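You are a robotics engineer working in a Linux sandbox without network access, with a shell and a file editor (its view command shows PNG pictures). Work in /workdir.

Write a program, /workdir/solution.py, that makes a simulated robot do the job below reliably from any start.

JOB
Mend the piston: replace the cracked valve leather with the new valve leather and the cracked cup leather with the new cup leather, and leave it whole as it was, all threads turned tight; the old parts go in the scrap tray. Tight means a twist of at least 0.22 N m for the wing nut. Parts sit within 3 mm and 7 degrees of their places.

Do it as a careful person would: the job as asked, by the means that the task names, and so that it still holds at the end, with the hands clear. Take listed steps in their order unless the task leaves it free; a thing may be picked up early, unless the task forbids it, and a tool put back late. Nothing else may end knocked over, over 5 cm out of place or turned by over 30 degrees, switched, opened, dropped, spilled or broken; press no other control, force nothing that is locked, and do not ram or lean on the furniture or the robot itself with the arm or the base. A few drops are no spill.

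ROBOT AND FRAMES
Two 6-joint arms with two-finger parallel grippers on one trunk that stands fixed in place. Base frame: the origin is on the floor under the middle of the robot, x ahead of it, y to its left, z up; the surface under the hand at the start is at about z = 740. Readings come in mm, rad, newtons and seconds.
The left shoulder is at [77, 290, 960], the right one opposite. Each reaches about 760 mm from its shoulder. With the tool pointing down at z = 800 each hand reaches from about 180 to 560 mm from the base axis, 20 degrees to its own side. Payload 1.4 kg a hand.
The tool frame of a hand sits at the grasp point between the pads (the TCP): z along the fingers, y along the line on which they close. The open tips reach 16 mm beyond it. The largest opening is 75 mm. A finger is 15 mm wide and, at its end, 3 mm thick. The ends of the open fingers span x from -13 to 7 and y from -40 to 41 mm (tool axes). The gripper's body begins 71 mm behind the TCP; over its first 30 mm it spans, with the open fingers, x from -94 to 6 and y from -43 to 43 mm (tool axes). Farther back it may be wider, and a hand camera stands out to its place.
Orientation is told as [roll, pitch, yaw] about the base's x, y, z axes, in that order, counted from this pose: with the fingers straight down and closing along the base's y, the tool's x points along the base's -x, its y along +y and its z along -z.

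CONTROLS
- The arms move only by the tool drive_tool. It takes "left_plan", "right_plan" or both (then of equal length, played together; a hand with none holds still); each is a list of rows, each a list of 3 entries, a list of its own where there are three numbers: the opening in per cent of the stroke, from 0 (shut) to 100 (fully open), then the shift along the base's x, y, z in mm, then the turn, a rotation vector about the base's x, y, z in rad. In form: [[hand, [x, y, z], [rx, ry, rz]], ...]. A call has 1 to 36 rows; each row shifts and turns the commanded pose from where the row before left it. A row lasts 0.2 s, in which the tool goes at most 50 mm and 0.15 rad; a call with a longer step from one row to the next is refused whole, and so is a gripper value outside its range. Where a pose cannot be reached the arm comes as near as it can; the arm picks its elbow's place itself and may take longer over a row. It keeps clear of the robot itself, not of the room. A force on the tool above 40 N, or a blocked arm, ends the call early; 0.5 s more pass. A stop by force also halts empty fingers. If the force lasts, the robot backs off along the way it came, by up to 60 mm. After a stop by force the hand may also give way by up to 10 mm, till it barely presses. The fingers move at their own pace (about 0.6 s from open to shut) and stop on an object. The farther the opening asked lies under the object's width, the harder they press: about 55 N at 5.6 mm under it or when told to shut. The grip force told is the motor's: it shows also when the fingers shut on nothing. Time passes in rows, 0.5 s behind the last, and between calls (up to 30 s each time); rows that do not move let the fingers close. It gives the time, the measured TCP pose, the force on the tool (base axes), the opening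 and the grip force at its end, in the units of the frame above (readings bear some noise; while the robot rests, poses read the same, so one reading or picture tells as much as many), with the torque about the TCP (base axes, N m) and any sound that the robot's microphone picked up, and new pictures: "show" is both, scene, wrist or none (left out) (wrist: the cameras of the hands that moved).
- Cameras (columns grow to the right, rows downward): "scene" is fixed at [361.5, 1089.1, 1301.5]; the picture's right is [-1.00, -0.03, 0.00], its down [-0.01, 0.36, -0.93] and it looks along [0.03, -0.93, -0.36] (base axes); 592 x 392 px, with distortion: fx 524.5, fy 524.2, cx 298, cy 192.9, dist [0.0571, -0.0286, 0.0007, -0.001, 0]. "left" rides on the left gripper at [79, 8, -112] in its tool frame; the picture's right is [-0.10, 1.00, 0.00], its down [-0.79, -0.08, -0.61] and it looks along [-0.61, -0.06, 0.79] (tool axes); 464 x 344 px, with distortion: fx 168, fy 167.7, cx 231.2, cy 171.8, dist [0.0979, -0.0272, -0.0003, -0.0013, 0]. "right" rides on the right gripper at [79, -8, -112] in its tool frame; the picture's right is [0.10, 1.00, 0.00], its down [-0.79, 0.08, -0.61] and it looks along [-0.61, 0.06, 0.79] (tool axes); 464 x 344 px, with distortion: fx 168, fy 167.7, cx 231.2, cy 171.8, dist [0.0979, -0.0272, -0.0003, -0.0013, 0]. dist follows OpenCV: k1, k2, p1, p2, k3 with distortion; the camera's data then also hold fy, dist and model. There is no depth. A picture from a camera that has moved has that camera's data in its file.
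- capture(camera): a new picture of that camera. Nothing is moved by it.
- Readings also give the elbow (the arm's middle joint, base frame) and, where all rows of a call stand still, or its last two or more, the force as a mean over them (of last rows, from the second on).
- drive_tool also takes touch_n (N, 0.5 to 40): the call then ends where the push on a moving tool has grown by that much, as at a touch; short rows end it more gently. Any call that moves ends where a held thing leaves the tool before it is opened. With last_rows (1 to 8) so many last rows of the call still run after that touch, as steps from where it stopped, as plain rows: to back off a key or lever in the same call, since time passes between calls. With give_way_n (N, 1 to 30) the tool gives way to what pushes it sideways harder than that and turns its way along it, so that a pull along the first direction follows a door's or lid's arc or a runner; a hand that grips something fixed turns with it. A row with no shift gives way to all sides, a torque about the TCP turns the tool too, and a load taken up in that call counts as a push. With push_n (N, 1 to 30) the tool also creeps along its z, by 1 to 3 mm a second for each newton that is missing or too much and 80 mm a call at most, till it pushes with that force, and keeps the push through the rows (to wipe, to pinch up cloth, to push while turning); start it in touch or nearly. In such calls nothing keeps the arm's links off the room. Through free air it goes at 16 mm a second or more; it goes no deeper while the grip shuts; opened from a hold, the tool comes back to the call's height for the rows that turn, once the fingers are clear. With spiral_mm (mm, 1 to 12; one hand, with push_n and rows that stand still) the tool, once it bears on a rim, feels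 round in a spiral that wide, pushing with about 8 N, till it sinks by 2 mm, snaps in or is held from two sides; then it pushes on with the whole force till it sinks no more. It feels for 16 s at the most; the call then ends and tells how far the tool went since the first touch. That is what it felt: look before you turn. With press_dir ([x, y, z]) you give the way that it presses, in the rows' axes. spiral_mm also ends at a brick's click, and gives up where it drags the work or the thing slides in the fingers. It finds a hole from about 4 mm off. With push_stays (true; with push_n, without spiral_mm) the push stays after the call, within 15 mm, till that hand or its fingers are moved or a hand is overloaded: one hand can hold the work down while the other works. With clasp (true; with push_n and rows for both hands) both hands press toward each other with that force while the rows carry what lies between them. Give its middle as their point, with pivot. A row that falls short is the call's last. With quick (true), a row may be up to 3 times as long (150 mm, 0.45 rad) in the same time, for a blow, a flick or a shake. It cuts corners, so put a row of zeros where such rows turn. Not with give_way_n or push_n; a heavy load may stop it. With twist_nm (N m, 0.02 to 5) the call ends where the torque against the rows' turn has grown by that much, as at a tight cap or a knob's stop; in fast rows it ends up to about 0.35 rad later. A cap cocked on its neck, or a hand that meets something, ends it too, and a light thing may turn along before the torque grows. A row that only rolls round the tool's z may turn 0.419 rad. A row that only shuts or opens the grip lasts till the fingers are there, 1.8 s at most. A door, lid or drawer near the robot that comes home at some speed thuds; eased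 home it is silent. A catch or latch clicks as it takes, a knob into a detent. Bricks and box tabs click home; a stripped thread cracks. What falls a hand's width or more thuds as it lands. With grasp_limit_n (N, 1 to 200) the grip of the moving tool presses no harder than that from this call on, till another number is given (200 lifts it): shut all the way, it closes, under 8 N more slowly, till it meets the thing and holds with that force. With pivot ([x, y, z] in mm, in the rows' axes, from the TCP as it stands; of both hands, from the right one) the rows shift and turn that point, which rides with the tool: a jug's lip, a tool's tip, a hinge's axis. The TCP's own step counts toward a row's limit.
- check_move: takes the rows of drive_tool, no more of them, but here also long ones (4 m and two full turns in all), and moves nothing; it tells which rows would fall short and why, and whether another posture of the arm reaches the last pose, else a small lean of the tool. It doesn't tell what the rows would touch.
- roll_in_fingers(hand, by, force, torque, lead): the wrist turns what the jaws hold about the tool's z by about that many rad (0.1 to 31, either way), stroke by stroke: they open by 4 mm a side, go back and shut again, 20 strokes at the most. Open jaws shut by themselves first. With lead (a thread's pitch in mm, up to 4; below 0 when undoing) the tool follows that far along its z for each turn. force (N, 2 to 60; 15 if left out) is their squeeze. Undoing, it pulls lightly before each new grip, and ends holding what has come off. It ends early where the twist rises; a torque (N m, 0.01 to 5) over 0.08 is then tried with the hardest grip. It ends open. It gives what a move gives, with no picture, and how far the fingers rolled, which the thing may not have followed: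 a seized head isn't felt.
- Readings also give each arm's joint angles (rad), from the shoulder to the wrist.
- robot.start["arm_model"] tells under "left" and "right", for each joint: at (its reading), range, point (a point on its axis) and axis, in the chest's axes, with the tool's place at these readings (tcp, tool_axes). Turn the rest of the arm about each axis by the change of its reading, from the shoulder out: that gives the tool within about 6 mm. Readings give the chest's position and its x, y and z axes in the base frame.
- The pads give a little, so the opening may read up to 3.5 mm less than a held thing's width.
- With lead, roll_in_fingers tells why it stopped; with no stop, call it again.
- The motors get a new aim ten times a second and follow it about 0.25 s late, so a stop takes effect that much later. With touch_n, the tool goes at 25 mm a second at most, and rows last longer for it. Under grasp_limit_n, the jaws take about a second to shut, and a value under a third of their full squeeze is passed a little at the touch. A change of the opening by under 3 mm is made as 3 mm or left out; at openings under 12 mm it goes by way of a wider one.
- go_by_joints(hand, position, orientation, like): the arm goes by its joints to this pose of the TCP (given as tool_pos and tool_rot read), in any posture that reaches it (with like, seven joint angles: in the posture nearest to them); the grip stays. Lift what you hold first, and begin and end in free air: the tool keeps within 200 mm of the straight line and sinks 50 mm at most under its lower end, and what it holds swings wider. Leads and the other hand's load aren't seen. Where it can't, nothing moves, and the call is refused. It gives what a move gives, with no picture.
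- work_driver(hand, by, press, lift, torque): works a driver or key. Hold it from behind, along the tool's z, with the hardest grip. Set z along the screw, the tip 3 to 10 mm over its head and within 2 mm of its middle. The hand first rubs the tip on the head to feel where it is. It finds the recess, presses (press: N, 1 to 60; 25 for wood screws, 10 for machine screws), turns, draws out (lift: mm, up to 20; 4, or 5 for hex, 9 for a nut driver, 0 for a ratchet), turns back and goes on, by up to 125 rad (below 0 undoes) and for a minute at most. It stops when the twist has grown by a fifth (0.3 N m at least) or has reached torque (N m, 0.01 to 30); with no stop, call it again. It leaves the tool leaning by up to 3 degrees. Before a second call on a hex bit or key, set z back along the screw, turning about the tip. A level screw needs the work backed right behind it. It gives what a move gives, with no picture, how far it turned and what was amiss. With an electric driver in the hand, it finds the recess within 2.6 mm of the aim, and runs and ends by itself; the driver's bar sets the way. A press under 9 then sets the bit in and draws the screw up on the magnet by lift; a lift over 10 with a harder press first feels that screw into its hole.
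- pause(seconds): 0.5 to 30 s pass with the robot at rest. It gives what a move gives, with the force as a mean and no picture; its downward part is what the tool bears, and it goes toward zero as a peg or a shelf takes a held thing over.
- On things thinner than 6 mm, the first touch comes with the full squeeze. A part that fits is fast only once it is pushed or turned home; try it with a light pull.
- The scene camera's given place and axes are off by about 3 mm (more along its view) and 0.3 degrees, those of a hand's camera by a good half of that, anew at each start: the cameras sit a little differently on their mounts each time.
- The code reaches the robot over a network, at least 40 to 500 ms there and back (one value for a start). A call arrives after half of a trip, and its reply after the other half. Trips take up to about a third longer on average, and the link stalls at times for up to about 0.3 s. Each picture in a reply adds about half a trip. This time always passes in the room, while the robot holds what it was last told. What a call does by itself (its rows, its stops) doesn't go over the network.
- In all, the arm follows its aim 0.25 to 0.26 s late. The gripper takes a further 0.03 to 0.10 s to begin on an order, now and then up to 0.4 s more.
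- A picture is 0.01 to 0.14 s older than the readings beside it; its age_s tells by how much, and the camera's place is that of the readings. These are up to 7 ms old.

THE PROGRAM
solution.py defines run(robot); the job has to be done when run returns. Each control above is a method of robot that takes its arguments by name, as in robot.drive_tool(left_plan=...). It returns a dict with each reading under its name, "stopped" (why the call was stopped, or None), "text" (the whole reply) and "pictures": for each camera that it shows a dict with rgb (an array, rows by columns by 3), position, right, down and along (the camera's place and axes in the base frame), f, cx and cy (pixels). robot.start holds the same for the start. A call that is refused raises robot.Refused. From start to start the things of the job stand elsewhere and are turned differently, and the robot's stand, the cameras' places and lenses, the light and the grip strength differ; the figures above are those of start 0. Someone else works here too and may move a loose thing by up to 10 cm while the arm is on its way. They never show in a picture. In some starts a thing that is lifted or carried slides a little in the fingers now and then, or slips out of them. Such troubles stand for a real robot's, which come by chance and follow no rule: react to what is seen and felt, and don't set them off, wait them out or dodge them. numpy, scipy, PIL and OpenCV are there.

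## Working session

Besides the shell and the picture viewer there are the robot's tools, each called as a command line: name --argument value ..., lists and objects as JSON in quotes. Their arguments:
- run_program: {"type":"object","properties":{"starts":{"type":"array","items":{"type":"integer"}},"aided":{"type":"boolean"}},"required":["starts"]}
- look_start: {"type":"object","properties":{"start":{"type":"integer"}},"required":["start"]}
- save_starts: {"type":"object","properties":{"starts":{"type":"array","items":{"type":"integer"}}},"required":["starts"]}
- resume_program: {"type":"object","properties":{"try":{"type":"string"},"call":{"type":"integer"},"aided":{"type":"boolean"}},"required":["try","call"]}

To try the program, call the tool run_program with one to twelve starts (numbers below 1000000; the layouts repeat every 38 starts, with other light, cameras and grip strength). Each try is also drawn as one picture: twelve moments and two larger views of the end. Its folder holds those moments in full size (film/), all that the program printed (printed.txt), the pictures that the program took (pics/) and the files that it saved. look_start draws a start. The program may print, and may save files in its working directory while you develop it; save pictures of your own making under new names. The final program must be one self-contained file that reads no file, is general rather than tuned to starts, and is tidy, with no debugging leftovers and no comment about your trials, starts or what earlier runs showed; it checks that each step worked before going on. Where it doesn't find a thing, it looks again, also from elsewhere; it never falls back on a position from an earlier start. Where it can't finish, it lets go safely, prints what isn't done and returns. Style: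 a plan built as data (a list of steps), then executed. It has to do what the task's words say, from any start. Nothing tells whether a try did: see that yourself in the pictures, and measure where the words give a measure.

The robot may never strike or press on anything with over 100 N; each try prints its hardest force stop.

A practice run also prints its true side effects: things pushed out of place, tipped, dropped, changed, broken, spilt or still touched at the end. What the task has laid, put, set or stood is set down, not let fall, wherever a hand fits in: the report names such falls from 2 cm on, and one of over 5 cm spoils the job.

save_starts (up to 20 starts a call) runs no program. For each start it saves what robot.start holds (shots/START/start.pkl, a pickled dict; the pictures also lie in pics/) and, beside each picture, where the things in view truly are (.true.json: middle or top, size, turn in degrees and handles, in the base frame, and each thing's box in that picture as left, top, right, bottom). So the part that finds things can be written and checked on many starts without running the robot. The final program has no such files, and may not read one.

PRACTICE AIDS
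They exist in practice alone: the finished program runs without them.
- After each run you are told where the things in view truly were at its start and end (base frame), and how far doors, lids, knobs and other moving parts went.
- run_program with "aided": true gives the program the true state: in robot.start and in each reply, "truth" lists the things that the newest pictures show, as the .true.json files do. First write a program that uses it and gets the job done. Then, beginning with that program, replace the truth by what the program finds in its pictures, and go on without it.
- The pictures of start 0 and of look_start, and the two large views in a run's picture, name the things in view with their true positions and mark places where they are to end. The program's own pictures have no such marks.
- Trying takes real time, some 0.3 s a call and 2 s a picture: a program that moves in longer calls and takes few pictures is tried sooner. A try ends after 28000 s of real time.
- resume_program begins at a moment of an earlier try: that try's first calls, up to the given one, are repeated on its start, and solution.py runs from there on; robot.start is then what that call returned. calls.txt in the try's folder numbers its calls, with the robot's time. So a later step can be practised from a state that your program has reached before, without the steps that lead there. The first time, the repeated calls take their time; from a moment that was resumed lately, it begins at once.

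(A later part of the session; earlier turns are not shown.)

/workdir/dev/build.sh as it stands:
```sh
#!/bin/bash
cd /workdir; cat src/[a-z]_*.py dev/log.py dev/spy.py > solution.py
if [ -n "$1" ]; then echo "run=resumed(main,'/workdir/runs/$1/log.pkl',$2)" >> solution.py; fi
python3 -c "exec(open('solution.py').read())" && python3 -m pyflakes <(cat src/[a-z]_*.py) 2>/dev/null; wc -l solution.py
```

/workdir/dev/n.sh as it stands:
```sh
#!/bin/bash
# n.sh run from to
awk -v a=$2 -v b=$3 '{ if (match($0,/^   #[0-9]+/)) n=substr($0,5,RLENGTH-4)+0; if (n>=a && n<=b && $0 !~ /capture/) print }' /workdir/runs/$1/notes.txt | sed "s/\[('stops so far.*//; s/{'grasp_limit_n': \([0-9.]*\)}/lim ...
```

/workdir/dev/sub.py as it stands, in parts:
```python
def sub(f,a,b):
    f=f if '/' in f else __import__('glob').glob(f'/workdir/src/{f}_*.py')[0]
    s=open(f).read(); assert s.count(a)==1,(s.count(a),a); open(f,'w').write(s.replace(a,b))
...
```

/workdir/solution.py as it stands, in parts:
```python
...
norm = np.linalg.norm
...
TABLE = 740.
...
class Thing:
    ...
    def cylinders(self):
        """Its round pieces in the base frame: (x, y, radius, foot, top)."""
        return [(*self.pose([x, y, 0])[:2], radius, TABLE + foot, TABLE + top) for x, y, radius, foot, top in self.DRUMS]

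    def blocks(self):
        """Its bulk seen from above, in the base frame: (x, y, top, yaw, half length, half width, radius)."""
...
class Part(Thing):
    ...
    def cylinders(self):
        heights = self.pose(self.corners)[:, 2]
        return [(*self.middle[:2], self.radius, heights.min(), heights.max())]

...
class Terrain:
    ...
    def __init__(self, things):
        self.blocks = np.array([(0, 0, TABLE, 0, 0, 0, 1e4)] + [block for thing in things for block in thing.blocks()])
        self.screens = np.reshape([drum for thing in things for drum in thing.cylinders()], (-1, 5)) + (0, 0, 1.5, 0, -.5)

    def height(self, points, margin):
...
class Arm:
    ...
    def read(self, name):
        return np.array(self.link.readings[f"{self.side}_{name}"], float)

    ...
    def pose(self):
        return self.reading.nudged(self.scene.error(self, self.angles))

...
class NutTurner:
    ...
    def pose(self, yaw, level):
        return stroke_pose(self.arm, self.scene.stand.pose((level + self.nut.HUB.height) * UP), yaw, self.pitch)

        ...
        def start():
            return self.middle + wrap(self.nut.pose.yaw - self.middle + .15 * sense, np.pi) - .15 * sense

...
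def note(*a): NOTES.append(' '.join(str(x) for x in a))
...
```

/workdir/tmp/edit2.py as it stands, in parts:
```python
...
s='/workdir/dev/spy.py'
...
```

```bash
cd /workdir; W=190 dev/n.sh 022_start4 312 335; echo; W=190 dev/n.sh 022_start28 208 228; ls runs/022_start4 runs/022_start4/film
```

```text
   #312 t742.7 r 14r g62 d[-1.1 -0.4 -1.3] rz0.01  -> [484.9, -68.6, 828.5] F [-0.4, -0.5, -0.2] Tz 0.03 w 61.7 0.0  
   #313 t743.9 r 1r g0 d[0. 0. 0.] rz0.00 lim200.0 -> [485.3, -69.1, 828.6] F [2.7, 0.6, 1.5] Tz -0.01 w 16.4 50.3  
 CLASP 16.4 50.3 dz -1.2 ([485.0, -70.0, 815.0], 113.0, 0, [803.0, 827.0])
   #314 t746.7 r 11r g0 d[-2.3  6.9 -2. ] rz-3.15 {'twist_nm': 0.3, 'quick': True} -> [482.6, -61.3, 826.9] F [-6.4, -4.1, 0.7] Tz 0.05 w 16.4 49.6  
   #315 t747.9 r 1r g62 d[0. 0. 0.] rz0.00 lim200 -> [484.2, -61.4, 829.4] F [0.6, 0.5, 1.1] Tz 0.03 w 61.7 0.0  
   #316 t750.7 r 11r g62 d[ 3.2 -6.4  2.6] rz3.14 {'quick': True} -> [485.8, -68.1, 832.3] F [0.9, 1.1, 0.6] Tz -0.04 w 61.7 0.1  
  L317 r st 0.79 bd 0.66(5,-2)
  nut on rod 0.55 level 62.1 seen 62.7 yaw -67 ([485.0, -70.0, 814.0], -66.0, 0, [802.0, 826.0])
   #318 t754.3 r 14r g62 d[-0.2 -1.6 -0.9] rz0.01  -> [485.5, -69.1, 829.5] F [-1.6, 0.0, 0.0] Tz -0.03 w 61.7 0.0  
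   #319 t755.5 r 1r g0 d[0. 0. 0.] rz0.00 lim200.0 -> [485.6, -70.6, 829.4] F [-8.2, -2.1, -0.5] Tz 0.0 w 16.4 49.8  
 CLASP 16.4 49.8 dz 0.1 ([485.0, -70.0, 814.0], -66.0, 0, [802.0, 826.0])
   #320 t758.4 r 11r g0 d[-2.2  6.9 -2.5] rz-3.15 {'twist_nm': 0.3, 'quick': True} -> [482.7, -61.6, 827.5] F [-6.3, -4.2, -1.6] Tz 0.03 w 16.4 49.5  
   #321 t759.8 r 1r g62 d[0. 0. 0.] rz0.00 lim200 -> [483.1, -63.1, 826.1] F [0.1, 0.6, -0.2] Tz 0.0 w 61.7 0.0  
   #322 t762.6 r 11r g62 d[ 2.4 -5.6  2.3] rz3.14 {'quick': True} -> [485.4, -68.9, 831.0] F [-8.0, -2.7, 0.5] Tz -0.07 w 61.7 0.0  
  L323 r st 0.78 bd 0.67(5,-2)
  nut on rod 0.53 level 61.3 seen 61.6 yaw -68 ([485.0, -70.0, 813.0], 113.0, 0, [801.0, 825.0])
   #324 t766.1 r 14r g62 d[-0.9 -1.9 -1.7] rz-0.01  -> [485.2, -70.6, 826.0] F [1.7, 0.2, -0.4] Tz 0.01 w 61.7 0.1  
   #325 t767.7 r 1r g0 d[0. 0. 0.] rz0.00 lim200.0 -> [485.7, -70.2, 825.8] F [1.4, 0.9, 0.5] Tz 0.02 w 38.8 50.2  
!! While trying to turn the wing nut tight: the fingers did not close on the wing nut.
 LETGO lag -0.8 None
   #326 t768.6 r 1r g51 d[0. 0. 0.] rz0.00 lim200 -> [483.6, -71.2, 824.6] F [-1.6, -0.9, -0.1] Tz 0.0 w 50.8 0.0  
   #327 t772.0 r 14r g51 d[-1.4 -1.3 31.4] rz0.00  -> [484.3, -72.3, 857.9] F [5.7, 1.9, -1.1] Tz 0.02 w 50.8 0.1  
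   #328 t773.0 r 1r g75 d[0. 0. 0.] rz0.00 lim200 -> [484.3, -72.0, 857.2] F [1.4, 1.0, -0.9] Tz 0.0 w 74.7 0.1  
   #329 t778.1 r 16r g62 d[-2.7  5.2  1.8] rz-1.55  -> [481.0, -67.4, 859.0] F [-6.2, -3.3, 0.2] Tz 0.05 w 61.7 0.1  
  L330 r st 0.90 tr 0.85 bd 0.63
  nut on rod 0.59 level 61.3 seen 61.4 yaw 111 ([485.0, -70.0, 813.0], 113.0, 0, [801.0, 825.0])
   #331 t779.7 r 3r g62 d[0.7 1.3 1.1] rz0.00  -> [481.5, -65.3, 860.8] F [-1.9, -1.1, 0.5] Tz 0.01 w 61.7 0.1  
   #332 t780.5 r 1r g62 d[0. 0. 0.] rz0.00 lim200 -> [481.6, -65.5, 860.8] F [-0.5, -0.5, 0.6] Tz -0.02 w 61.7 0.1  
   #333 t782.5 r 7r g62 d[  4.2  -3.  -32.1] rz1.55 {'quick': True} -> [486.5, -66.8, 830.8] F [-7.5, -2.1, -0.7] Tz -0.05 w 61.7 0.0  
  L334 r st 0.79 bd 0.67
  nut on rod 0.48 level 61.3 seen 61.5 yaw 112 ([485.0, -70.0, 813.0], 113.0, 0, [801.0, 825.0])
   #335 t786.1 r 14r g62 d[-0.6 -2.2 -1.4] rz0.01  -> [483.4, -71.5, 823.5] F [-0.3, -0.2, -1.7] Tz 0.01 w 61.7 0.0  

   #208 t576.5 l 20r g0 d[  0.2  -0.1 -13.4] rz0.00  -> [431.8, -18.9, 819.4] F [0.9, -0.4, 0.1] Tz -0.01 w 46.6 21.7  
  L209 l nval* 0.72(-0,2,1)z63.9 st 0.91 tr 0.87 bd 0.34 nut 0.76(-0,0,0) ncup 0.86(0,-1,-0)T14/14
   #210 t581.6 l 18r g0 d[  0.2  -0.6 -34.5] rz-0.00  -> [431.8, -19.9, 787.4] F [0.1, 0.1, -0.2] Tz -0.03 w 46.6 22.1  
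 LETGO lag 2.1 ([435.0, -21.0, 773.0], -118.0, 0, [771.0, 775.0])
   #211 t582.7 l 1r g59 d[0. 0. 0.] rz0.00 lim200 -> [432.0, -19.7, 787.4] F [-0.2, 0.3, 0.6] Tz 0.0 w 59.5 0.0  
   #212 t586.2 l 13r g59 d[-0.5  0.5 28.5] rz0.00  -> [431.8, -20.1, 812.1] F [1.9, -2.1, -0.7] Tz 0.04 w 59.5 0.1  
   #213 t587.5 l 1r g75 d[0. 0. 0.] rz0.00 lim200 -> [431.3, -19.4, 812.2] F [1.9, -1.2, -0.1] Tz -0.01 w 75.1 0.1  
  G214 l st 0.94 tr 0.94 bd 0.33 nut 0.78(-0,0,0) ncup 0.85(0,-0,-0)T14/14
  nval on rod 0.84 level 30.0 seen 30.1 yaw -3 ([435.0, -21.0, 772.0], -118.0, 0, [770.0, 774.0])
  verify nval sure True (0,1,0)T0/0
STEP put the valve seat back t 587.5 # 214
 TAKE valve seat right yaw 0.52 pitch 0.30 slack 18 cost 0.2 [ 347.75 -101.86  761.26] ([351.0, -102.0, 749.0], -85.0, 0, [740.0, 758.0])
   #215 t597.4 l 32r g75 d[-137.3  435.8  145.1] rz2.28  -> [296.0, 415.2, 959.6] F [4.5, 2.2, 1.7] Tz -0.07 w 75.1 0.0  
   #216 t603.7 r 27r g67 d[  58.7  315.7 -168.7] rz0.93  -> [351.0, -101.8, 791.2] F [-1.1, -0.6, 1.5] Tz -0.01 w 67.0 0.2  
  G217 r st 0.88 tr 0.98 bd 0.94 nut 0.72(0,0,0) seat? 0.00(55,-23,-0)
!! While trying to put the valve seat back: the valve seat is no longer where it was.
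   #218 t606.3 r 5r g67 d[3.1 0.7 2.2] rz-0.00  -> [352.0, -102.3, 790.4] F [-0.9, 0.2, 1.0] Tz 0.02 w 67.0 0.0  
   #219 t609.2 r 10r g67 d[-0.4  0.  58.5] rz-0.82  -> [351.5, -101.2, 851.3] F [2.0, 1.6, 0.0] Tz 0.03 w 67.0 0.0  
  G220 r st 0.94 tr 0.90 bd 0.57
   #221 t612.6 r 9r g67 d[ 0.3 -0.7 -0. ] rz0.90  -> [352.5, -105.0, 851.6] F [-1.2, -1.0, -0.8] Tz 0.0 w 67.0 0.1  
  G222 r st 0.90 tr 0.88 bd 0.71
   #223 t616.3 r 9r g67 d[-1.7  1.2 -0.8] rz0.91  -> [351.4, -104.0, 849.0] F [2.2, 0.6, 0.2] Tz 0.0 w 67.0 0.1  
  G224 r st 0.91 tr 0.73 bd 0.58
  seat on rod 0.24 level 34.0 seen 32.9 yaw 2 ([296.0, -80.0, 749.0], -86.0, 0, [740.0, 758.0])
  seek seat sure True 0.67 ev 116 [(0.69, 107), (0.68, 107), (0.62, 104)] (-1,-0,-0)T0/0
 TAKE valve seat right yaw 1.05 pitch 0.30 slack 18 cost 0.3 [293.64 -79.92 761.12] ([296.0, -80.0, 749.0], -86.0, 0, [740.0, 758.0])
   #225 t622.2 r 11r g67 d[-55.8  21.3 -60.2] rz-0.45  -> [294.8, -80.1, 791.9] F [-0.3, -0.8, 0.2] Tz 0.04 w 67.0 0.0  
  G226 r st 0.88 tr 0.99 bd 0.99 seat 0.74(-0,-0,-0)
   #227 t626.6 r 14r g67 d[-0.1  0.9  0.6] rz-0.00  -> [294.5, -79.9, 790.6] F [-0.3, -0.1, 0.4] Tz 0.01 w 67.0 0.1  
   #228 t630.3 r 14r g67 d[-0.9  0.6 -1. ] rz-0.00  -> [294.2, -79.5, 789.2] F [0.1, 0.4, 0.4] Tz -0.01 w 67.0 0.1  
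runs/022_start4:
calls.txt
film
film.png
log.pkl
notes.txt
pics
printed.txt
solution.py

runs/022_start4/film:
00_0s.png
01_33s.png
02_91s.png
03_118s.png
04_148s.png
05_217s.png
06_274s.png
07_385s.png
08_486s.png
09_610s.png
10_836s.png
11_909s.png
```

View /workdir/runs/022_start4/film.png

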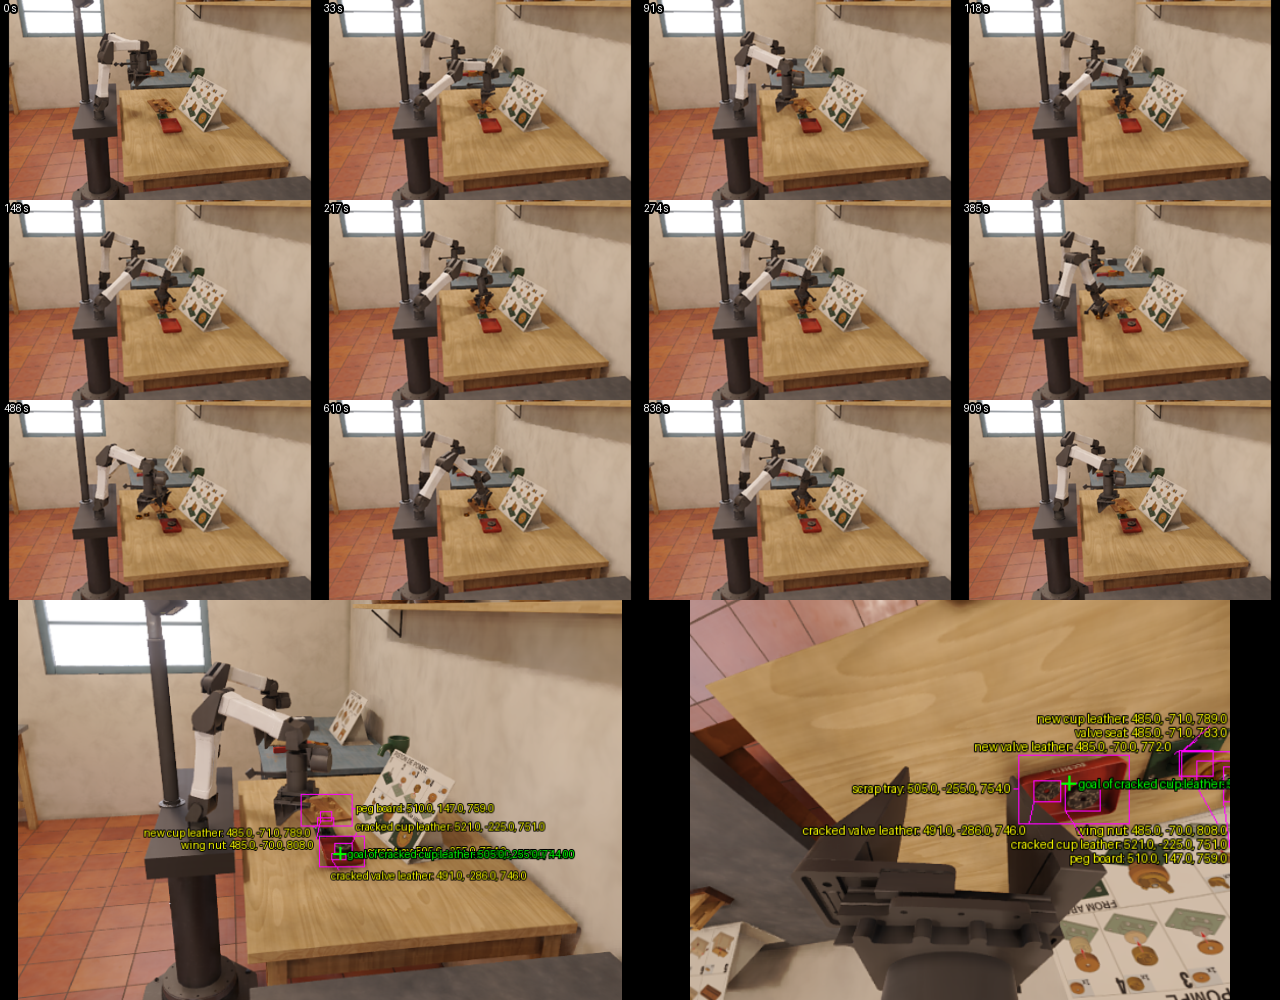

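```bash
cd /workdir; grep -h -o -i "\[('[a-z_ ]*'[^]]*\]" runs/022_*/notes.txt | cut -c1-120 | sort | uniq -c | sort -rn | head; grep -h -i -E "sound|crack |thud|click" runs/022_*/notes.txt | grep '^   #' | cut -c1-220 | head; for r in runs/022_*; do echo -n "$(basename $r) "; grep STEP $r/notes.txt | tail -1; done; awk 'length>120{print FILENAME": "FNR": "length}' src/*.py
```

```text
      1 [('heard', 'thud'), ('stopped in row 12 (right hand)', 'the held thing left the tool; the commanded pose is now the meas
   #135 t340.2 r 18r g0 d[-84.6  83.4 -73. ] rz-1.18  -> [375.1, -61.6, 858.5] F [-0.2, -0.3, -1.1] Tz 0.01 w 0.0 44.5 stopped in row 12 (right hand): the held thing left the tool; the commanded pose is now the measured 
022_start10 STEP draw the hands clear t 946.8 # 404
022_start12 STEP draw the hands clear t 1033.0 # 453
022_start19 STEP draw the hands clear t 1006.9 # 421
022_start20 STEP draw the hands clear t 855.8 # 369
022_start24 STEP draw the hands clear t 955.9 # 380
022_start28 STEP draw the hands clear t 1055.9 # 405
022_start32 STEP draw the hands clear t 896.0 # 391
022_start35 STEP draw the hands clear t 916.9 # 390
022_start37 STEP draw the hands clear t 1030.3 # 379
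022_start4 STEP draw the hands clear t 904.0 # 395
022_start6 STEP draw the hands clear t 987.8 # 391
022_start9 STEP draw the hands clear t 830.6 # 378
src/c_things.py: 21: 121
src/c_things.py: 186: 122
```

```bash
cd /workdir; cat dev/sub.py; cat > tmp/edit7.py <<'EOF'
import sys; sys.path.insert(0,'dev')
from sub import *
sub('c','''        return [(*self.pose([x, y, 0])[:2], radius, TABLE + foot, TABLE + top) for x, y, radius, foot, top in self.DRUMS]
''','''        return [(*self.pose([x, y, 0])[:2], radius, TABLE + foot, TABLE + top)
                for x, y, radius, foot, top in self.DRUMS]
''')
sub('c','''        self.screens = np.reshape([drum for thing in things for drum in thing.cylinders()], (-1, 5)) + (0, 0, 1.5, 0, -.5)
''','''        drums = [drum for thing in things for drum in thing.cylinders()]
        self.screens = np.reshape(drums, (-1, 5)) + (0, 0, 1.5, 0, -.5)
''')
EOF
python3 tmp/edit7.py
cat > dev/stress.py <<'EOF'
# practice only: lets chosen parts fall mid-carry, to exercise the recovery
class Dropper:
    def __init__(s,r):
        s.r=r; s.start=r.start; s.Refused=r.Refused
        s.rng=np.random.default_rng(int(abs(r.start['left_tool_pos'][0]*1000+r.start['right_tool_pos'][1]*77))+SEED)
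        s.todo=list(s.rng.choice(DROPS,NDROP,replace=False)); s.width={}
    def __getattr__(s,n):
        def f(**k):
            key=next((a for a in k if a.endswith('_plan')),None)
            part='M' in globals() and M.scene.in_hand
            if n=='drive_tool' and part and part.name in s.todo and k[key][0][0]==0:
                rows=k[key]; way=np.cumsum([norm(r[1][:2]) for r in rows])
                if norm(np.sum([r[1][:2] for r in rows],0))>50:
                    s.todo.remove(part.name)
                    i=int(np.searchsorted(way,way[-1]*s.rng.uniform(.1,1.)))
                    w=min((s.last[key[:-4]+'grip_width']+9)/.75,100)
                    cut=[[w if j>=i else 0,r[1],r[2]] for j,r in enumerate(rows[:i+2])]
                    s.r.drive_tool(**{**k,key:cut})
                    for _ in range(3):
                        o=s.r.drive_tool(**{key:[[0,[0,0,0],[0,0,0]]]})
                        if o[key[:-4]+'grip_width']<4: break
                    note('!! DROPPED',part.name,i,len(rows),o[key[:-4]+'grip_width'])
                    o=dict(o); o['stopped']='the held thing left the tool'; return o
            o=getattr(s.r,n)(**k)
            if 'left_tool_pos' in o: s.last=o
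            return o
        return f
SEED=0; NDROP=2
DROPS=['wing nut','valve seat','cracked cup leather','cracked valve leather','new cup leather','new valve leather']
_run=run
def run(robot): _run(Dropper(robot))
EOF
dev/build.sh; cat dev/stress.py >> solution.py; python3 -c "exec(open('solution.py').read())"; awk 'length>120{print FILENAME": "FNR": "length}' src/*.py
```

```text
def sub(f,a,b):
    f=f if '/' in f else __import__('glob').glob(f'/workdir/src/{f}_*.py')[0]
    s=open(f).read(); assert s.count(a)==1,(s.count(a),a); open(f,'w').write(s.replace(a,b))
def cut(f,a,b,new):
    import glob; f=glob.glob(f'/workdir/src/{f}_*.py')[0]; s=open(f).read(); i=s.index(a); j=s.index(b,i) if b else len(s); open(f,'w').write(s[:i]+new+s[j:])
1737 solution.py
```

run_program --starts '[3,11,13,16,17,18,21,23,26,29,33,34]' --aided true

```text
start 3: the program ran to its end; ended at 1021 s after 433 calls; force stops 0; side effects: none; picture: runs/023_start3/film.png
truly, at the start (base frame, mm): new valve leather middle [383.0, 196.0, 772.0], turned -69.0 degrees; valve seat middle [435.0, -20.0, 783.0], turned -90.0 degrees; new cup leather middle [514.0, 72.0, 747.0], turned -45.0 degrees; wing nut middle [435.0, -20.0, 808.0], turned -90.0 degrees; cracked valve leather middle [435.0, -20.0, 772.0], turned -90.0 degrees; cracked cup leather middle [435.0, -20.0, 789.0], turned -90.0 degrees; scrap tray top [455.0, -205.0, 744.0], turned -90.0 degrees; peg board middle [423.0, 211.0, 759.0], turned -69.0 degrees; scrap tray middle [455.0, -205.0, 754.0], turned -90.0 degrees
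truly, at the end (base frame, mm): new valve leather middle [436.0, -20.0, 772.0], turned 112.0 degrees; valve seat middle [435.0, -20.0, 783.0], turned -108.0 degrees; new cup leather middle [435.0, -20.0, 789.0], turned -49.0 degrees; wing nut middle [435.0, -20.0, 808.0], turned -95.0 degrees; cracked valve leather middle [442.0, -237.0, 746.0], turned -92.0 degrees; cracked cup leather middle [471.0, -175.0, 751.0], turned -93.0 degrees; scrap tray top [455.0, -205.0, 744.0], turned -90.0 degrees; peg board middle [423.0, 211.0, 759.0], turned -69.0 degrees; scrap tray middle [455.0, -205.0, 754.0], turned -90.0 degrees
#191 put the new valve leather on the rod: the new valve leather slipped out of the fingers.
#280 put the new cup leather on the rod: the new cup leather slipped out of the fingers.
#431 The piston is mended.

start 11: the program ran to its end; ended at 997 s after 441 calls; force stops 0; side effects: none; picture: runs/023_start11/film.png
truly, at the start (base frame, mm): new valve leather middle [502.0, 174.0, 772.0], turned -96.0 degrees; new cup leather middle [386.0, 114.0, 747.0], turned -61.0 degrees; wing nut middle [485.0, -70.0, 808.0], turned -90.0 degrees; cracked cup leather middle [485.0, -70.0, 789.0], turned -90.0 degrees; scrap tray top [505.0, -255.0, 744.0], turned -90.0 degrees; scrap tray middle [505.0, -255.0, 754.0], turned -90.0 degrees; peg board middle [544.0, 170.0, 759.0], turned -96.0 degrees
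truly, at the end (base frame, mm): new valve leather middle [485.0, -70.0, 772.0], turned 173.0 degrees; valve seat middle [485.0, -71.0, 783.0], turned -126.0 degrees; new cup leather middle [485.0, -71.0, 789.0], turned -34.0 degrees; wing nut middle [485.0, -70.0, 808.0], turned -99.0 degrees; cracked valve leather middle [494.0, -287.0, 746.0], turned 21.0 degrees; cracked cup leather middle [493.0, -226.0, 751.0], turned -115.0 degrees; scrap tray top [505.0, -255.0, 744.0], turned -90.0 degrees; scrap tray middle [505.0, -255.0, 754.0], turned -90.0 degrees; peg board middle [544.0, 170.0, 759.0], turned -96.0 degrees
#167 ked valve leather in the scrap tray: the cracked valve leather slipped out of the fingers.
#178 cked valve leather in the scrap tray: the cracked valve leather is no longer where it was.
#187 cked valve leather in the scrap tray: the cracked valve leather is no longer where it was.
#196 cked valve leather in the scrap tray: the cracked valve leather is no longer where it was.
#233 put the new valve leather on the rod: the new valve leather slipped out of the fingers.
#439 The piston is mended.

start 13: the program ran to its end; ended at 995 s after 426 calls; force stops 0; side effects: piston flap old was dropped, not set down; picture: runs/023_start13/film.png
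truly, at the start (base frame, mm): new valve leather middle [475.0, 189.0, 772.0], turned -86.0 degrees; new cup leather middle [348.0, 206.0, 747.0], turned 106.0 degrees; wing nut middle [435.0, -20.0, 808.0], turned -90.0 degrees; cracked valve leather middle [435.0, -20.0, 772.0], turned -90.0 degrees; cracked cup leather middle [435.0, -20.0, 789.0], turned -90.0 degrees; scrap tray top [455.0, -205.0, 744.0], turned -90.0 degrees; scrap tray middle [455.0, -205.0, 754.0], turned -90.0 degrees; peg board middle [517.0, 192.0, 759.0], turned -86.0 degrees
truly, at the end (base frame, mm): new valve leather middle [435.0, -21.0, 772.0], turned -100.0 degrees; new cup leather middle [435.0, -20.0, 789.0], turned 103.0 degrees; wing nut middle [435.0, -20.0, 808.0], turned 80.0 degrees; cracked valve leather middle [446.0, -208.0, 755.0], turned -100.0 degrees; cracked cup leather middle [470.0, -175.0, 751.0], turned -91.0 degrees; scrap tray top [455.0, -205.0, 744.0], turned -90.0 degrees; scrap tray middle [455.0, -205.0, 754.0], turned -90.0 degrees; peg board middle [517.0, 192.0, 759.0], turned -86.0 degrees
#111 take off the wing nut: the wing nut slipped out of the fingers.
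#219 ked valve leather in the scrap tray: the cracked valve leather slipped out of the fingers.
#424 The piston is mended.

start 16: the program ran to its end; ended at 952 s after 396 calls; force stops 0; side effects: none; picture: runs/023_start16/film.png
truly, at the start (base frame, mm): new valve leather middle [356.0, 160.0, 772.0], turned -71.0 degrees; valve seat middle [435.0, -70.0, 783.0], turned -90.0 degrees; new cup leather middle [343.0, -50.0, 747.0], turned -18.0 degrees; wing nut middle [435.0, -70.0, 808.0], turned -90.0 degrees; cracked valve leather middle [435.0, -70.0, 772.0], turned -90.0 degrees; cracked cup leather middle [435.0, -70.0, 789.0], turned -90.0 degrees; scrap tray top [455.0, -255.0, 744.0], turned -90.0 degrees; peg board middle [396.0, 174.0, 759.0], turned -71.0 degrees; scrap tray middle [455.0, -255.0, 754.0], turned -90.0 degrees
truly, at the end (base frame, mm): new valve leather middle [435.0, -70.0, 772.0], turned -123.0 degrees; valve seat middle [435.0, -71.0, 783.0], turned -131.0 degrees; new cup leather middle [435.0, -70.0, 789.0], turned 9.0 degrees; wing nut middle [435.0, -70.0, 808.0], turned -95.0 degrees; cracked valve leather middle [443.0, -285.0, 746.0], turned -87.0 degrees; cracked cup leather middle [469.0, -224.0, 751.0], turned -87.0 degrees; scrap tray top [455.0, -255.0, 744.0], turned -90.0 degrees; scrap tray middle [455.0, -255.0, 754.0], turned -90.0 degrees; peg board middle [396.0, 174.0, 759.0], turned -71.0 degrees
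#115 take off the wing nut: the wing nut slipped out of the fingers.
#153 take off the valve seat: the valve seat slipped out of the fingers.
#394 The piston is mended.

start 17: the program ran to its end; ended at 881 s after 423 calls; force stops 0; side effects: none; picture: runs/023_start17/film.png
truly, at the start (base frame, mm): new valve leather middle [471.0, 265.0, 772.0], turned -79.0 degrees; valve seat middle [435.0, 80.0, 783.0], turned -90.0 degrees; new cup leather middle [603.0, 123.0, 747.0], turned 74.0 degrees; wing nut middle [435.0, 80.0, 808.0], turned -90.0 degrees; cracked valve leather middle [435.0, 80.0, 772.0], turned -90.0 degrees; cracked cup leather middle [435.0, 80.0, 789.0], turned -90.0 degrees; scrap tray top [455.0, -105.0, 744.0], turned -90.0 degrees; peg board middle [513.0, 273.0, 759.0], turned -79.0 degrees; scrap tray middle [455.0, -105.0, 754.0], turned -90.0 degrees
truly, at the end (base frame, mm): new cup leather middle [434.0, 80.0, 789.0], turned 90.0 degrees; wing nut middle [435.0, 80.0, 808.0], turned -103.0 degrees; cracked valve leather middle [468.0, -77.0, 746.0], turned -104.0 degrees; cracked cup leather middle [469.0, -151.0, 751.0], turned -45.0 degrees; scrap tray top [455.0, -105.0, 744.0], turned -90.0 degrees; peg board middle [513.0, 273.0, 759.0], turned -79.0 degrees; scrap tray middle [455.0, -105.0, 754.0], turned -90.0 degrees
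#122 take off the wing nut: the wing nut slipped out of the fingers.
#142 cracked cup leather in the scrap tray: the cracked cup leather slipped out of the fingers.
#421 The piston is mended.

start 18: the program ran to its end; ended at 1001 s after 436 calls; force stops 0; side effects: none; picture: runs/023_start18/film.png
truly, at the start (base frame, mm): new valve leather middle [538.0, 172.0, 772.0], turned -83.0 degrees; new cup leather middle [345.0, 187.0, 747.0], turned 14.0 degrees; wing nut middle [435.0, -20.0, 808.0], turned -90.0 degrees; cracked valve leather middle [435.0, -20.0, 772.0], turned -90.0 degrees; cracked cup leather middle [435.0, -20.0, 789.0], turned -90.0 degrees; scrap tray top [455.0, -205.0, 744.0], turned -90.0 degrees; scrap tray middle [455.0, -205.0, 754.0], turned -90.0 degrees; peg board middle [580.0, 177.0, 759.0], turned -83.0 degrees
truly, at the end (base frame, mm): new valve leather middle [436.0, -20.0, 772.0], turned -116.0 degrees; valve seat middle [435.0, -21.0, 783.0], turned -106.0 degrees; new cup leather middle [436.0, -21.0, 789.0], turned 3.0 degrees; wing nut middle [435.0, -20.0, 808.0], turned -96.0 degrees; cracked valve leather middle [442.0, -173.0, 746.0], turned 33.0 degrees; cracked cup leather middle [469.0, -237.0, 751.0], turned -155.0 degrees; scrap tray top [455.0, -204.0, 744.0], turned -90.0 degrees; scrap tray middle [455.0, -204.0, 754.0], turned -90.0 degrees; peg board middle [580.0, 177.0, 759.0], turned -83.0 degrees
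#173 ked valve leather in the scrap tray: the cracked valve leather slipped out of the fingers.
#260 put the new cup leather on the rod: the new cup leather slipped out of the fingers.
#434 The piston is mended.

start 21: the program ran to its end; ended at 1295 s after 479 calls; force stops 0; side effects: piston cup old was dropped, not set down; picture: runs/023_start21/film.png
truly, at the start (base frame, mm): new valve leather middle [515.0, 106.0, 772.0], turned -92.0 degrees; new cup leather middle [340.0, 101.0, 747.0], turned -180.0 degrees; wing nut middle [435.0, -70.0, 808.0], turned -90.0 degrees; cracked cup leather middle [435.0, -70.0, 789.0], turned -90.0 degrees; scrap tray top [455.0, -255.0, 744.0], turned -90.0 degrees; scrap tray middle [455.0, -255.0, 754.0], turned -90.0 degrees; peg board middle [557.0, 104.0, 759.0], turned -92.0 degrees
truly, at the end (base frame, mm): new valve leather middle [436.0, -70.0, 772.0], turned -90.0 degrees; valve seat middle [435.0, -70.0, 783.0], turned -116.0 degrees; new cup leather middle [435.0, -71.0, 789.0], turned -157.0 degrees; wing nut middle [435.0, -70.0, 808.0], turned -109.0 degrees; cracked valve leather middle [470.0, -296.0, 753.0], turned -161.0 degrees; cracked cup leather middle [451.0, -250.0, 751.0], turned -111.0 degrees; scrap tray top [455.0, -255.0, 744.0], turned -90.0 degrees; scrap tray middle [455.0, -255.0, 754.0], turned -90.0 degrees
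#159 cracked cup leather in the scrap tray: the cracked cup leather slipped out of the fingers.
#216 put the new valve leather on the rod: the new valve leather is no longer where it was.
#293 put the new cup leather on the rod: the new cup leather is no longer where it was.
#312 put the new cup leather on the rod: the new cup leather slipped out of the fingers.
#477 The piston is mended.

start 23: the program ran to its end; ended at 927 s after 358 calls; force stops 0; side effects: none; picture: runs/023_start23/film.png
truly, at the start (base frame, mm): new valve leather middle [422.0, 229.0, 772.0], turned -117.0 degrees; valve seat middle [435.0, -20.0, 783.0], turned -90.0 degrees; new cup leather middle [301.0, 157.0, 747.0], turned 179.0 degrees; wing nut middle [435.0, -20.0, 808.0], turned -90.0 degrees; cracked valve leather middle [435.0, -20.0, 772.0], turned -90.0 degrees; cracked cup leather middle [435.0, -20.0, 789.0], turned -90.0 degrees; scrap tray top [455.0, -205.0, 744.0], turned -90.0 degrees; peg board middle [460.0, 210.0, 759.0], turned -117.0 degrees; scrap tray middle [455.0, -205.0, 754.0], turned -90.0 degrees
truly, at the end (base frame, mm): 
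#144 take off the valve seat: the valve seat slipped out of the fingers.
#230 put the new cup leather on the rod: the new cup leather slipped out of the fingers.
#332 put the new cup leather on the rod: no hand can get at the new cup leather.
#339 put the new cup leather on the rod: no hand can get at the new cup leather.
#346 put the new cup leather on the rod: no hand can get at the new cup leather.
#353 put the new cup leather on the rod: no hand can get at the new cup leather.
#356 n the wing nut tight; see that the cracked leathers lie in the tray; draw the hands clear.

start 26: the program ran to its end; ended at 1030 s after 474 calls; force stops 0; side effects: none; picture: runs/023_start26/film.png
truly, at the start (base frame, mm): new valve leather middle [299.0, 263.0, 772.0], turned -73.0 degrees; valve seat middle [435.0, 80.0, 783.0], turned -90.0 degrees; new cup leather middle [388.0, 164.0, 757.0], turned -150.0 degrees; wing nut middle [435.0, 80.0, 808.0], turned -90.0 degrees; cracked valve leather middle [435.0, 80.0, 772.0], turned -90.0 degrees; cracked cup leather middle [435.0, 80.0, 789.0], turned -90.0 degrees; scrap tray top [455.0, -105.0, 744.0], turned -90.0 degrees; peg board middle [340.0, 275.0, 759.0], turned -73.0 degrees; scrap tray middle [455.0, -105.0, 754.0], turned -90.0 degrees
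truly, at the end (base frame, mm): new valve leather middle [436.0, 80.0, 772.0], turned -80.0 degrees; valve seat middle [435.0, 80.0, 783.0], turned -84.0 degrees; new cup leather middle [435.0, 80.0, 789.0], turned -125.0 degrees; wing nut middle [435.0, 80.0, 808.0], turned -104.0 degrees; cracked valve leather middle [442.0, -76.0, 746.0], turned -93.0 degrees; cracked cup leather middle [468.0, -138.0, 751.0], turned -174.0 degrees; scrap tray top [455.0, -105.0, 744.0], turned -90.0 degrees; peg board middle [340.0, 275.0, 759.0], turned -73.0 degrees; scrap tray middle [455.0, -105.0, 754.0], turned -90.0 degrees
#135 cracked cup leather in the scrap tray: the cracked cup leather slipped out of the fingers.
#164  cracked cup leather in the scrap tray: the cracked cup leather is no longer where it was.
#288 put the new cup leather on the rod: the new cup leather slipped out of the fingers.
#472 The piston is mended.

start 29: the program ran to its end; ended at 934 s after 413 calls; force stops 0; side effects: none; picture: runs/023_start29/film.png
truly, at the start (base frame, mm): new valve leather middle [487.0, 127.0, 772.0], turned -90.0 degrees; valve seat middle [435.0, -70.0, 783.0], turned -90.0 degrees; new cup leather middle [353.0, 37.0, 747.0], turned -100.0 degrees; wing nut middle [435.0, -70.0, 808.0], turned -90.0 degrees; cracked cup leather middle [435.0, -70.0, 789.0], turned -90.0 degrees; scrap tray top [455.0, -255.0, 744.0], turned -90.0 degrees; scrap tray middle [455.0, -255.0, 754.0], turned -90.0 degrees; peg board middle [529.0, 128.0, 759.0], turned -90.0 degrees
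truly, at the end (base frame, mm): new valve leather middle [435.0, -70.0, 772.0], turned -95.0 degrees; valve seat middle [435.0, -70.0, 783.0], turned -134.0 degrees; new cup leather middle [435.0, -69.0, 789.0], turned -67.0 degrees; wing nut middle [435.0, -70.0, 808.0], turned 87.0 degrees; cracked valve leather middle [441.0, -287.0, 746.0], turned -123.0 degrees; cracked cup leather middle [472.0, -226.0, 751.0], turned -93.0 degrees; scrap tray top [455.0, -256.0, 744.0], turned -90.0 degrees; scrap tray middle [455.0, -256.0, 754.0], turned -90.0 degrees; peg board middle [529.0, 128.0, 759.0], turned -90.0 degrees
#116 take off the wing nut: the wing nut slipped out of the fingers.
#178 take off the valve seat: the valve seat slipped out of the fingers.
#232 put the valve seat back: the valve seat is no longer where it was.
#411 The piston is mended.

start 33: the program ran to its end; ended at 947 s after 417 calls; force stops 0; side effects: none; picture: runs/023_start33/film.png
truly, at the start (base frame, mm): new valve leather middle [339.0, 200.0, 772.0], turned -108.0 degrees; valve seat middle [435.0, -20.0, 783.0], turned -90.0 degrees; new cup leather middle [287.0, 69.0, 754.0], turned 169.0 degrees; wing nut middle [435.0, -20.0, 808.0], turned -90.0 degrees; cracked valve leather middle [435.0, -20.0, 772.0], turned -90.0 degrees; cracked cup leather middle [435.0, -20.0, 789.0], turned -90.0 degrees; scrap tray top [455.0, -205.0, 744.0], turned -90.0 degrees; peg board middle [379.0, 187.0, 759.0], turned -108.0 degrees; scrap tray middle [455.0, -205.0, 754.0], turned -90.0 degrees
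truly, at the end (base frame, mm): new valve leather middle [435.0, -20.0, 772.0], turned -145.0 degrees; valve seat middle [435.0, -20.0, 783.0], turned -111.0 degrees; new cup leather middle [435.0, -20.0, 789.0], turned -171.0 degrees; wing nut middle [435.0, -20.0, 808.0], turned -94.0 degrees; cracked valve leather middle [441.0, -174.0, 746.0], turned -121.0 degrees; cracked cup leather middle [471.0, -238.0, 751.0], turned -152.0 degrees; scrap tray top [455.0, -205.0, 744.0], turned -90.0 degrees; peg board middle [379.0, 187.0, 759.0], turned -108.0 degrees; scrap tray middle [455.0, -205.0, 754.0], turned -90.0 degrees
#130 take off the wing nut: the wing nut slipped out of the fingers.
#166 take off the valve seat: the valve seat slipped out of the fingers.
#415 The piston is mended.

start 34: the program ran to its end; ended at 1020 s after 447 calls; force stops 0; side effects: none; picture: runs/023_start34/film.png
truly, at the start (base frame, mm): new valve leather middle [512.0, 171.0, 772.0], turned -101.0 degrees; new cup leather middle [394.0, 68.0, 747.0], turned 159.0 degrees; wing nut middle [485.0, -70.0, 808.0], turned -90.0 degrees; cracked cup leather middle [485.0, -70.0, 789.0], turned -90.0 degrees; scrap tray top [505.0, -255.0, 744.0], turned -90.0 degrees; peg board middle [554.0, 163.0, 759.0], turned -101.0 degrees; scrap tray middle [505.0, -255.0, 754.0], turned -90.0 degrees
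truly, at the end (base frame, mm): new valve leather middle [486.0, -70.0, 772.0], turned -51.0 degrees; valve seat middle [485.0, -71.0, 783.0], turned -57.0 degrees; new cup leather middle [485.0, -71.0, 789.0], turned 161.0 degrees; wing nut middle [485.0, -70.0, 808.0], turned -161.0 degrees; cracked valve leather middle [519.0, -287.0, 746.0], turned -149.0 degrees; cracked cup leather middle [497.0, -223.0, 751.0], turned -107.0 degrees; scrap tray top [505.0, -255.0, 744.0], turned -90.0 degrees; scrap tray middle [505.0, -255.0, 754.0], turned -90.0 degrees; peg board middle [554.0, 163.0, 759.0], turned -101.0 degrees
#108 take off the wing nut: the fingers did not close on the wing nut.
#137 take off the wing nut: the wing nut slipped out of the fingers.
#157 cracked cup leather in the scrap tray: the cracked cup leather slipped out of the fingers.
#176 take off the valve seat: the valve seat slipped out of the fingers.
#393 turn the wing nut tight: the fingers did not close on the wing nut.
#445 The piston is mended.
```

```bash
cd /workdir; grep -v '^   #' runs/023_start23/notes.txt | awk '/STEP put the new cup/{f=1} f' | grep -E 'seek|!!|TAKE|PUT' | cut -c1-170 | head -40; grep 'ncup on rod' runs/023_start23/notes.txt | tail -1
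```

```text
 TAKE new cup leather left yaw 5.76 pitch 0.15 slack 18 cost 1.9 [298.59 156.51 758.8 ] ([301.0, 157.0, 747.0], 179.0, 0, [740.0, 754.0])
 PUT rod_spots [ 2.8  -0.41 20.33] [-0.22 -0.   -0.97]
!! DROPPED new cup leather 11 19 0.7
!! While trying to put the new cup leather on the rod: the new cup leather slipped out of the fingers.
  seek ncup sure True 0.53 ev 60 [(0.35, 87), (0.67, 87), (0.57, 86)] (2,2,-0)T180/180
 TAKE new cup leather left yaw 4.19 pitch -0.60 slack 18 cost 25.4 [370.52  49.11 759.  ] ([378.0, 66.0, 747.0], -49.0, 180, [740.0, 754.0])
 PUT table_spots [ 3.71 -0.24 13.47] [-0.29  0.    0.96]
  seek ncup sure True 0.67 ev 94 [(0.67, 85), (0.61, 85), (0.73, 86)] (1,2,0)T180/180
 TAKE new cup leather left yaw 4.97 pitch 0.70 slack 18 cost 25.7 [352.36  36.68 758.25] ([357.0, 35.0, 747.0], 24.0, 180, [740.0, 754.0])
 PUT table_spots [-6.04  0.01  9.66] [0.64 0.   0.77]
  seek ncup sure True 0.55 ev 64 [(0.42, 87), (0.59, 86), (0.63, 86)] (3,3,-0)T180/180
 TAKE new cup leather left yaw 3.93 pitch -0.60 slack 18 cost 25.4 [333.12  76.53 758.83] ([342.0, 90.0, 747.0], -17.0, 180, [740.0, 754.0])
 PUT table_spots [ 5.62 -1.07 10.32] [-0.56  0.    0.83]
  seek ncup sure True 0.63 ev 75 [(0.66, 75), (0.63, 76), (0.6, 75)] (1,3,-0)T180/180
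 TAKE new cup leather left yaw 4.97 pitch 0.80 slack 18 cost 24.7 [339.96  35.42 757.67] ([345.0, 32.0, 747.0], 57.0, 180, [740.0, 754.0])
 PUT table_spots [-3.53 -2.04  9.13] [ 0.72 -0.    0.7 ]
  seek ncup sure True 0.57 ev 60 [(0.48, 74), (0.63, 73), (0.61, 73)] (3,2,-4)T10/180WRONG
!! While trying to put the new cup leather on the rod: no hand can get at the new cup leather.
  seek ncup sure True 0.55 ev 55 [(0.54, 73), (0.53, 72), (0.6, 73)] (3,2,-3)T12/180WRONG
!! While trying to put the new cup leather on the rod: no hand can get at the new cup leather.
  seek ncup sure True 0.56 ev 58 [(0.5, 73), (0.57, 73), (0.62, 73)] (3,2,-4)T11/180WRONG
!! While trying to put the new cup leather on the rod: no hand can get at the new cup leather.
  seek ncup sure True 0.58 ev 63 [(0.41, 73), (0.67, 75), (0.67, 75)] (3,3,-5)T29/180WRONG
!! While trying to put the new cup leather on the rod: no hand can get at the new cup leather.
!! Not done: put the new cup leather on the rod; put the wing nut back; turn the wing nut tight; see that the cracked leathers lie in the tray; draw the hands clear.
  ncup on rod 0.33 level 41.5 seen 37.6 yaw 11 ([356.0, 87.0, 747.0], -17.0, 180, [740.0, 755.0])
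```

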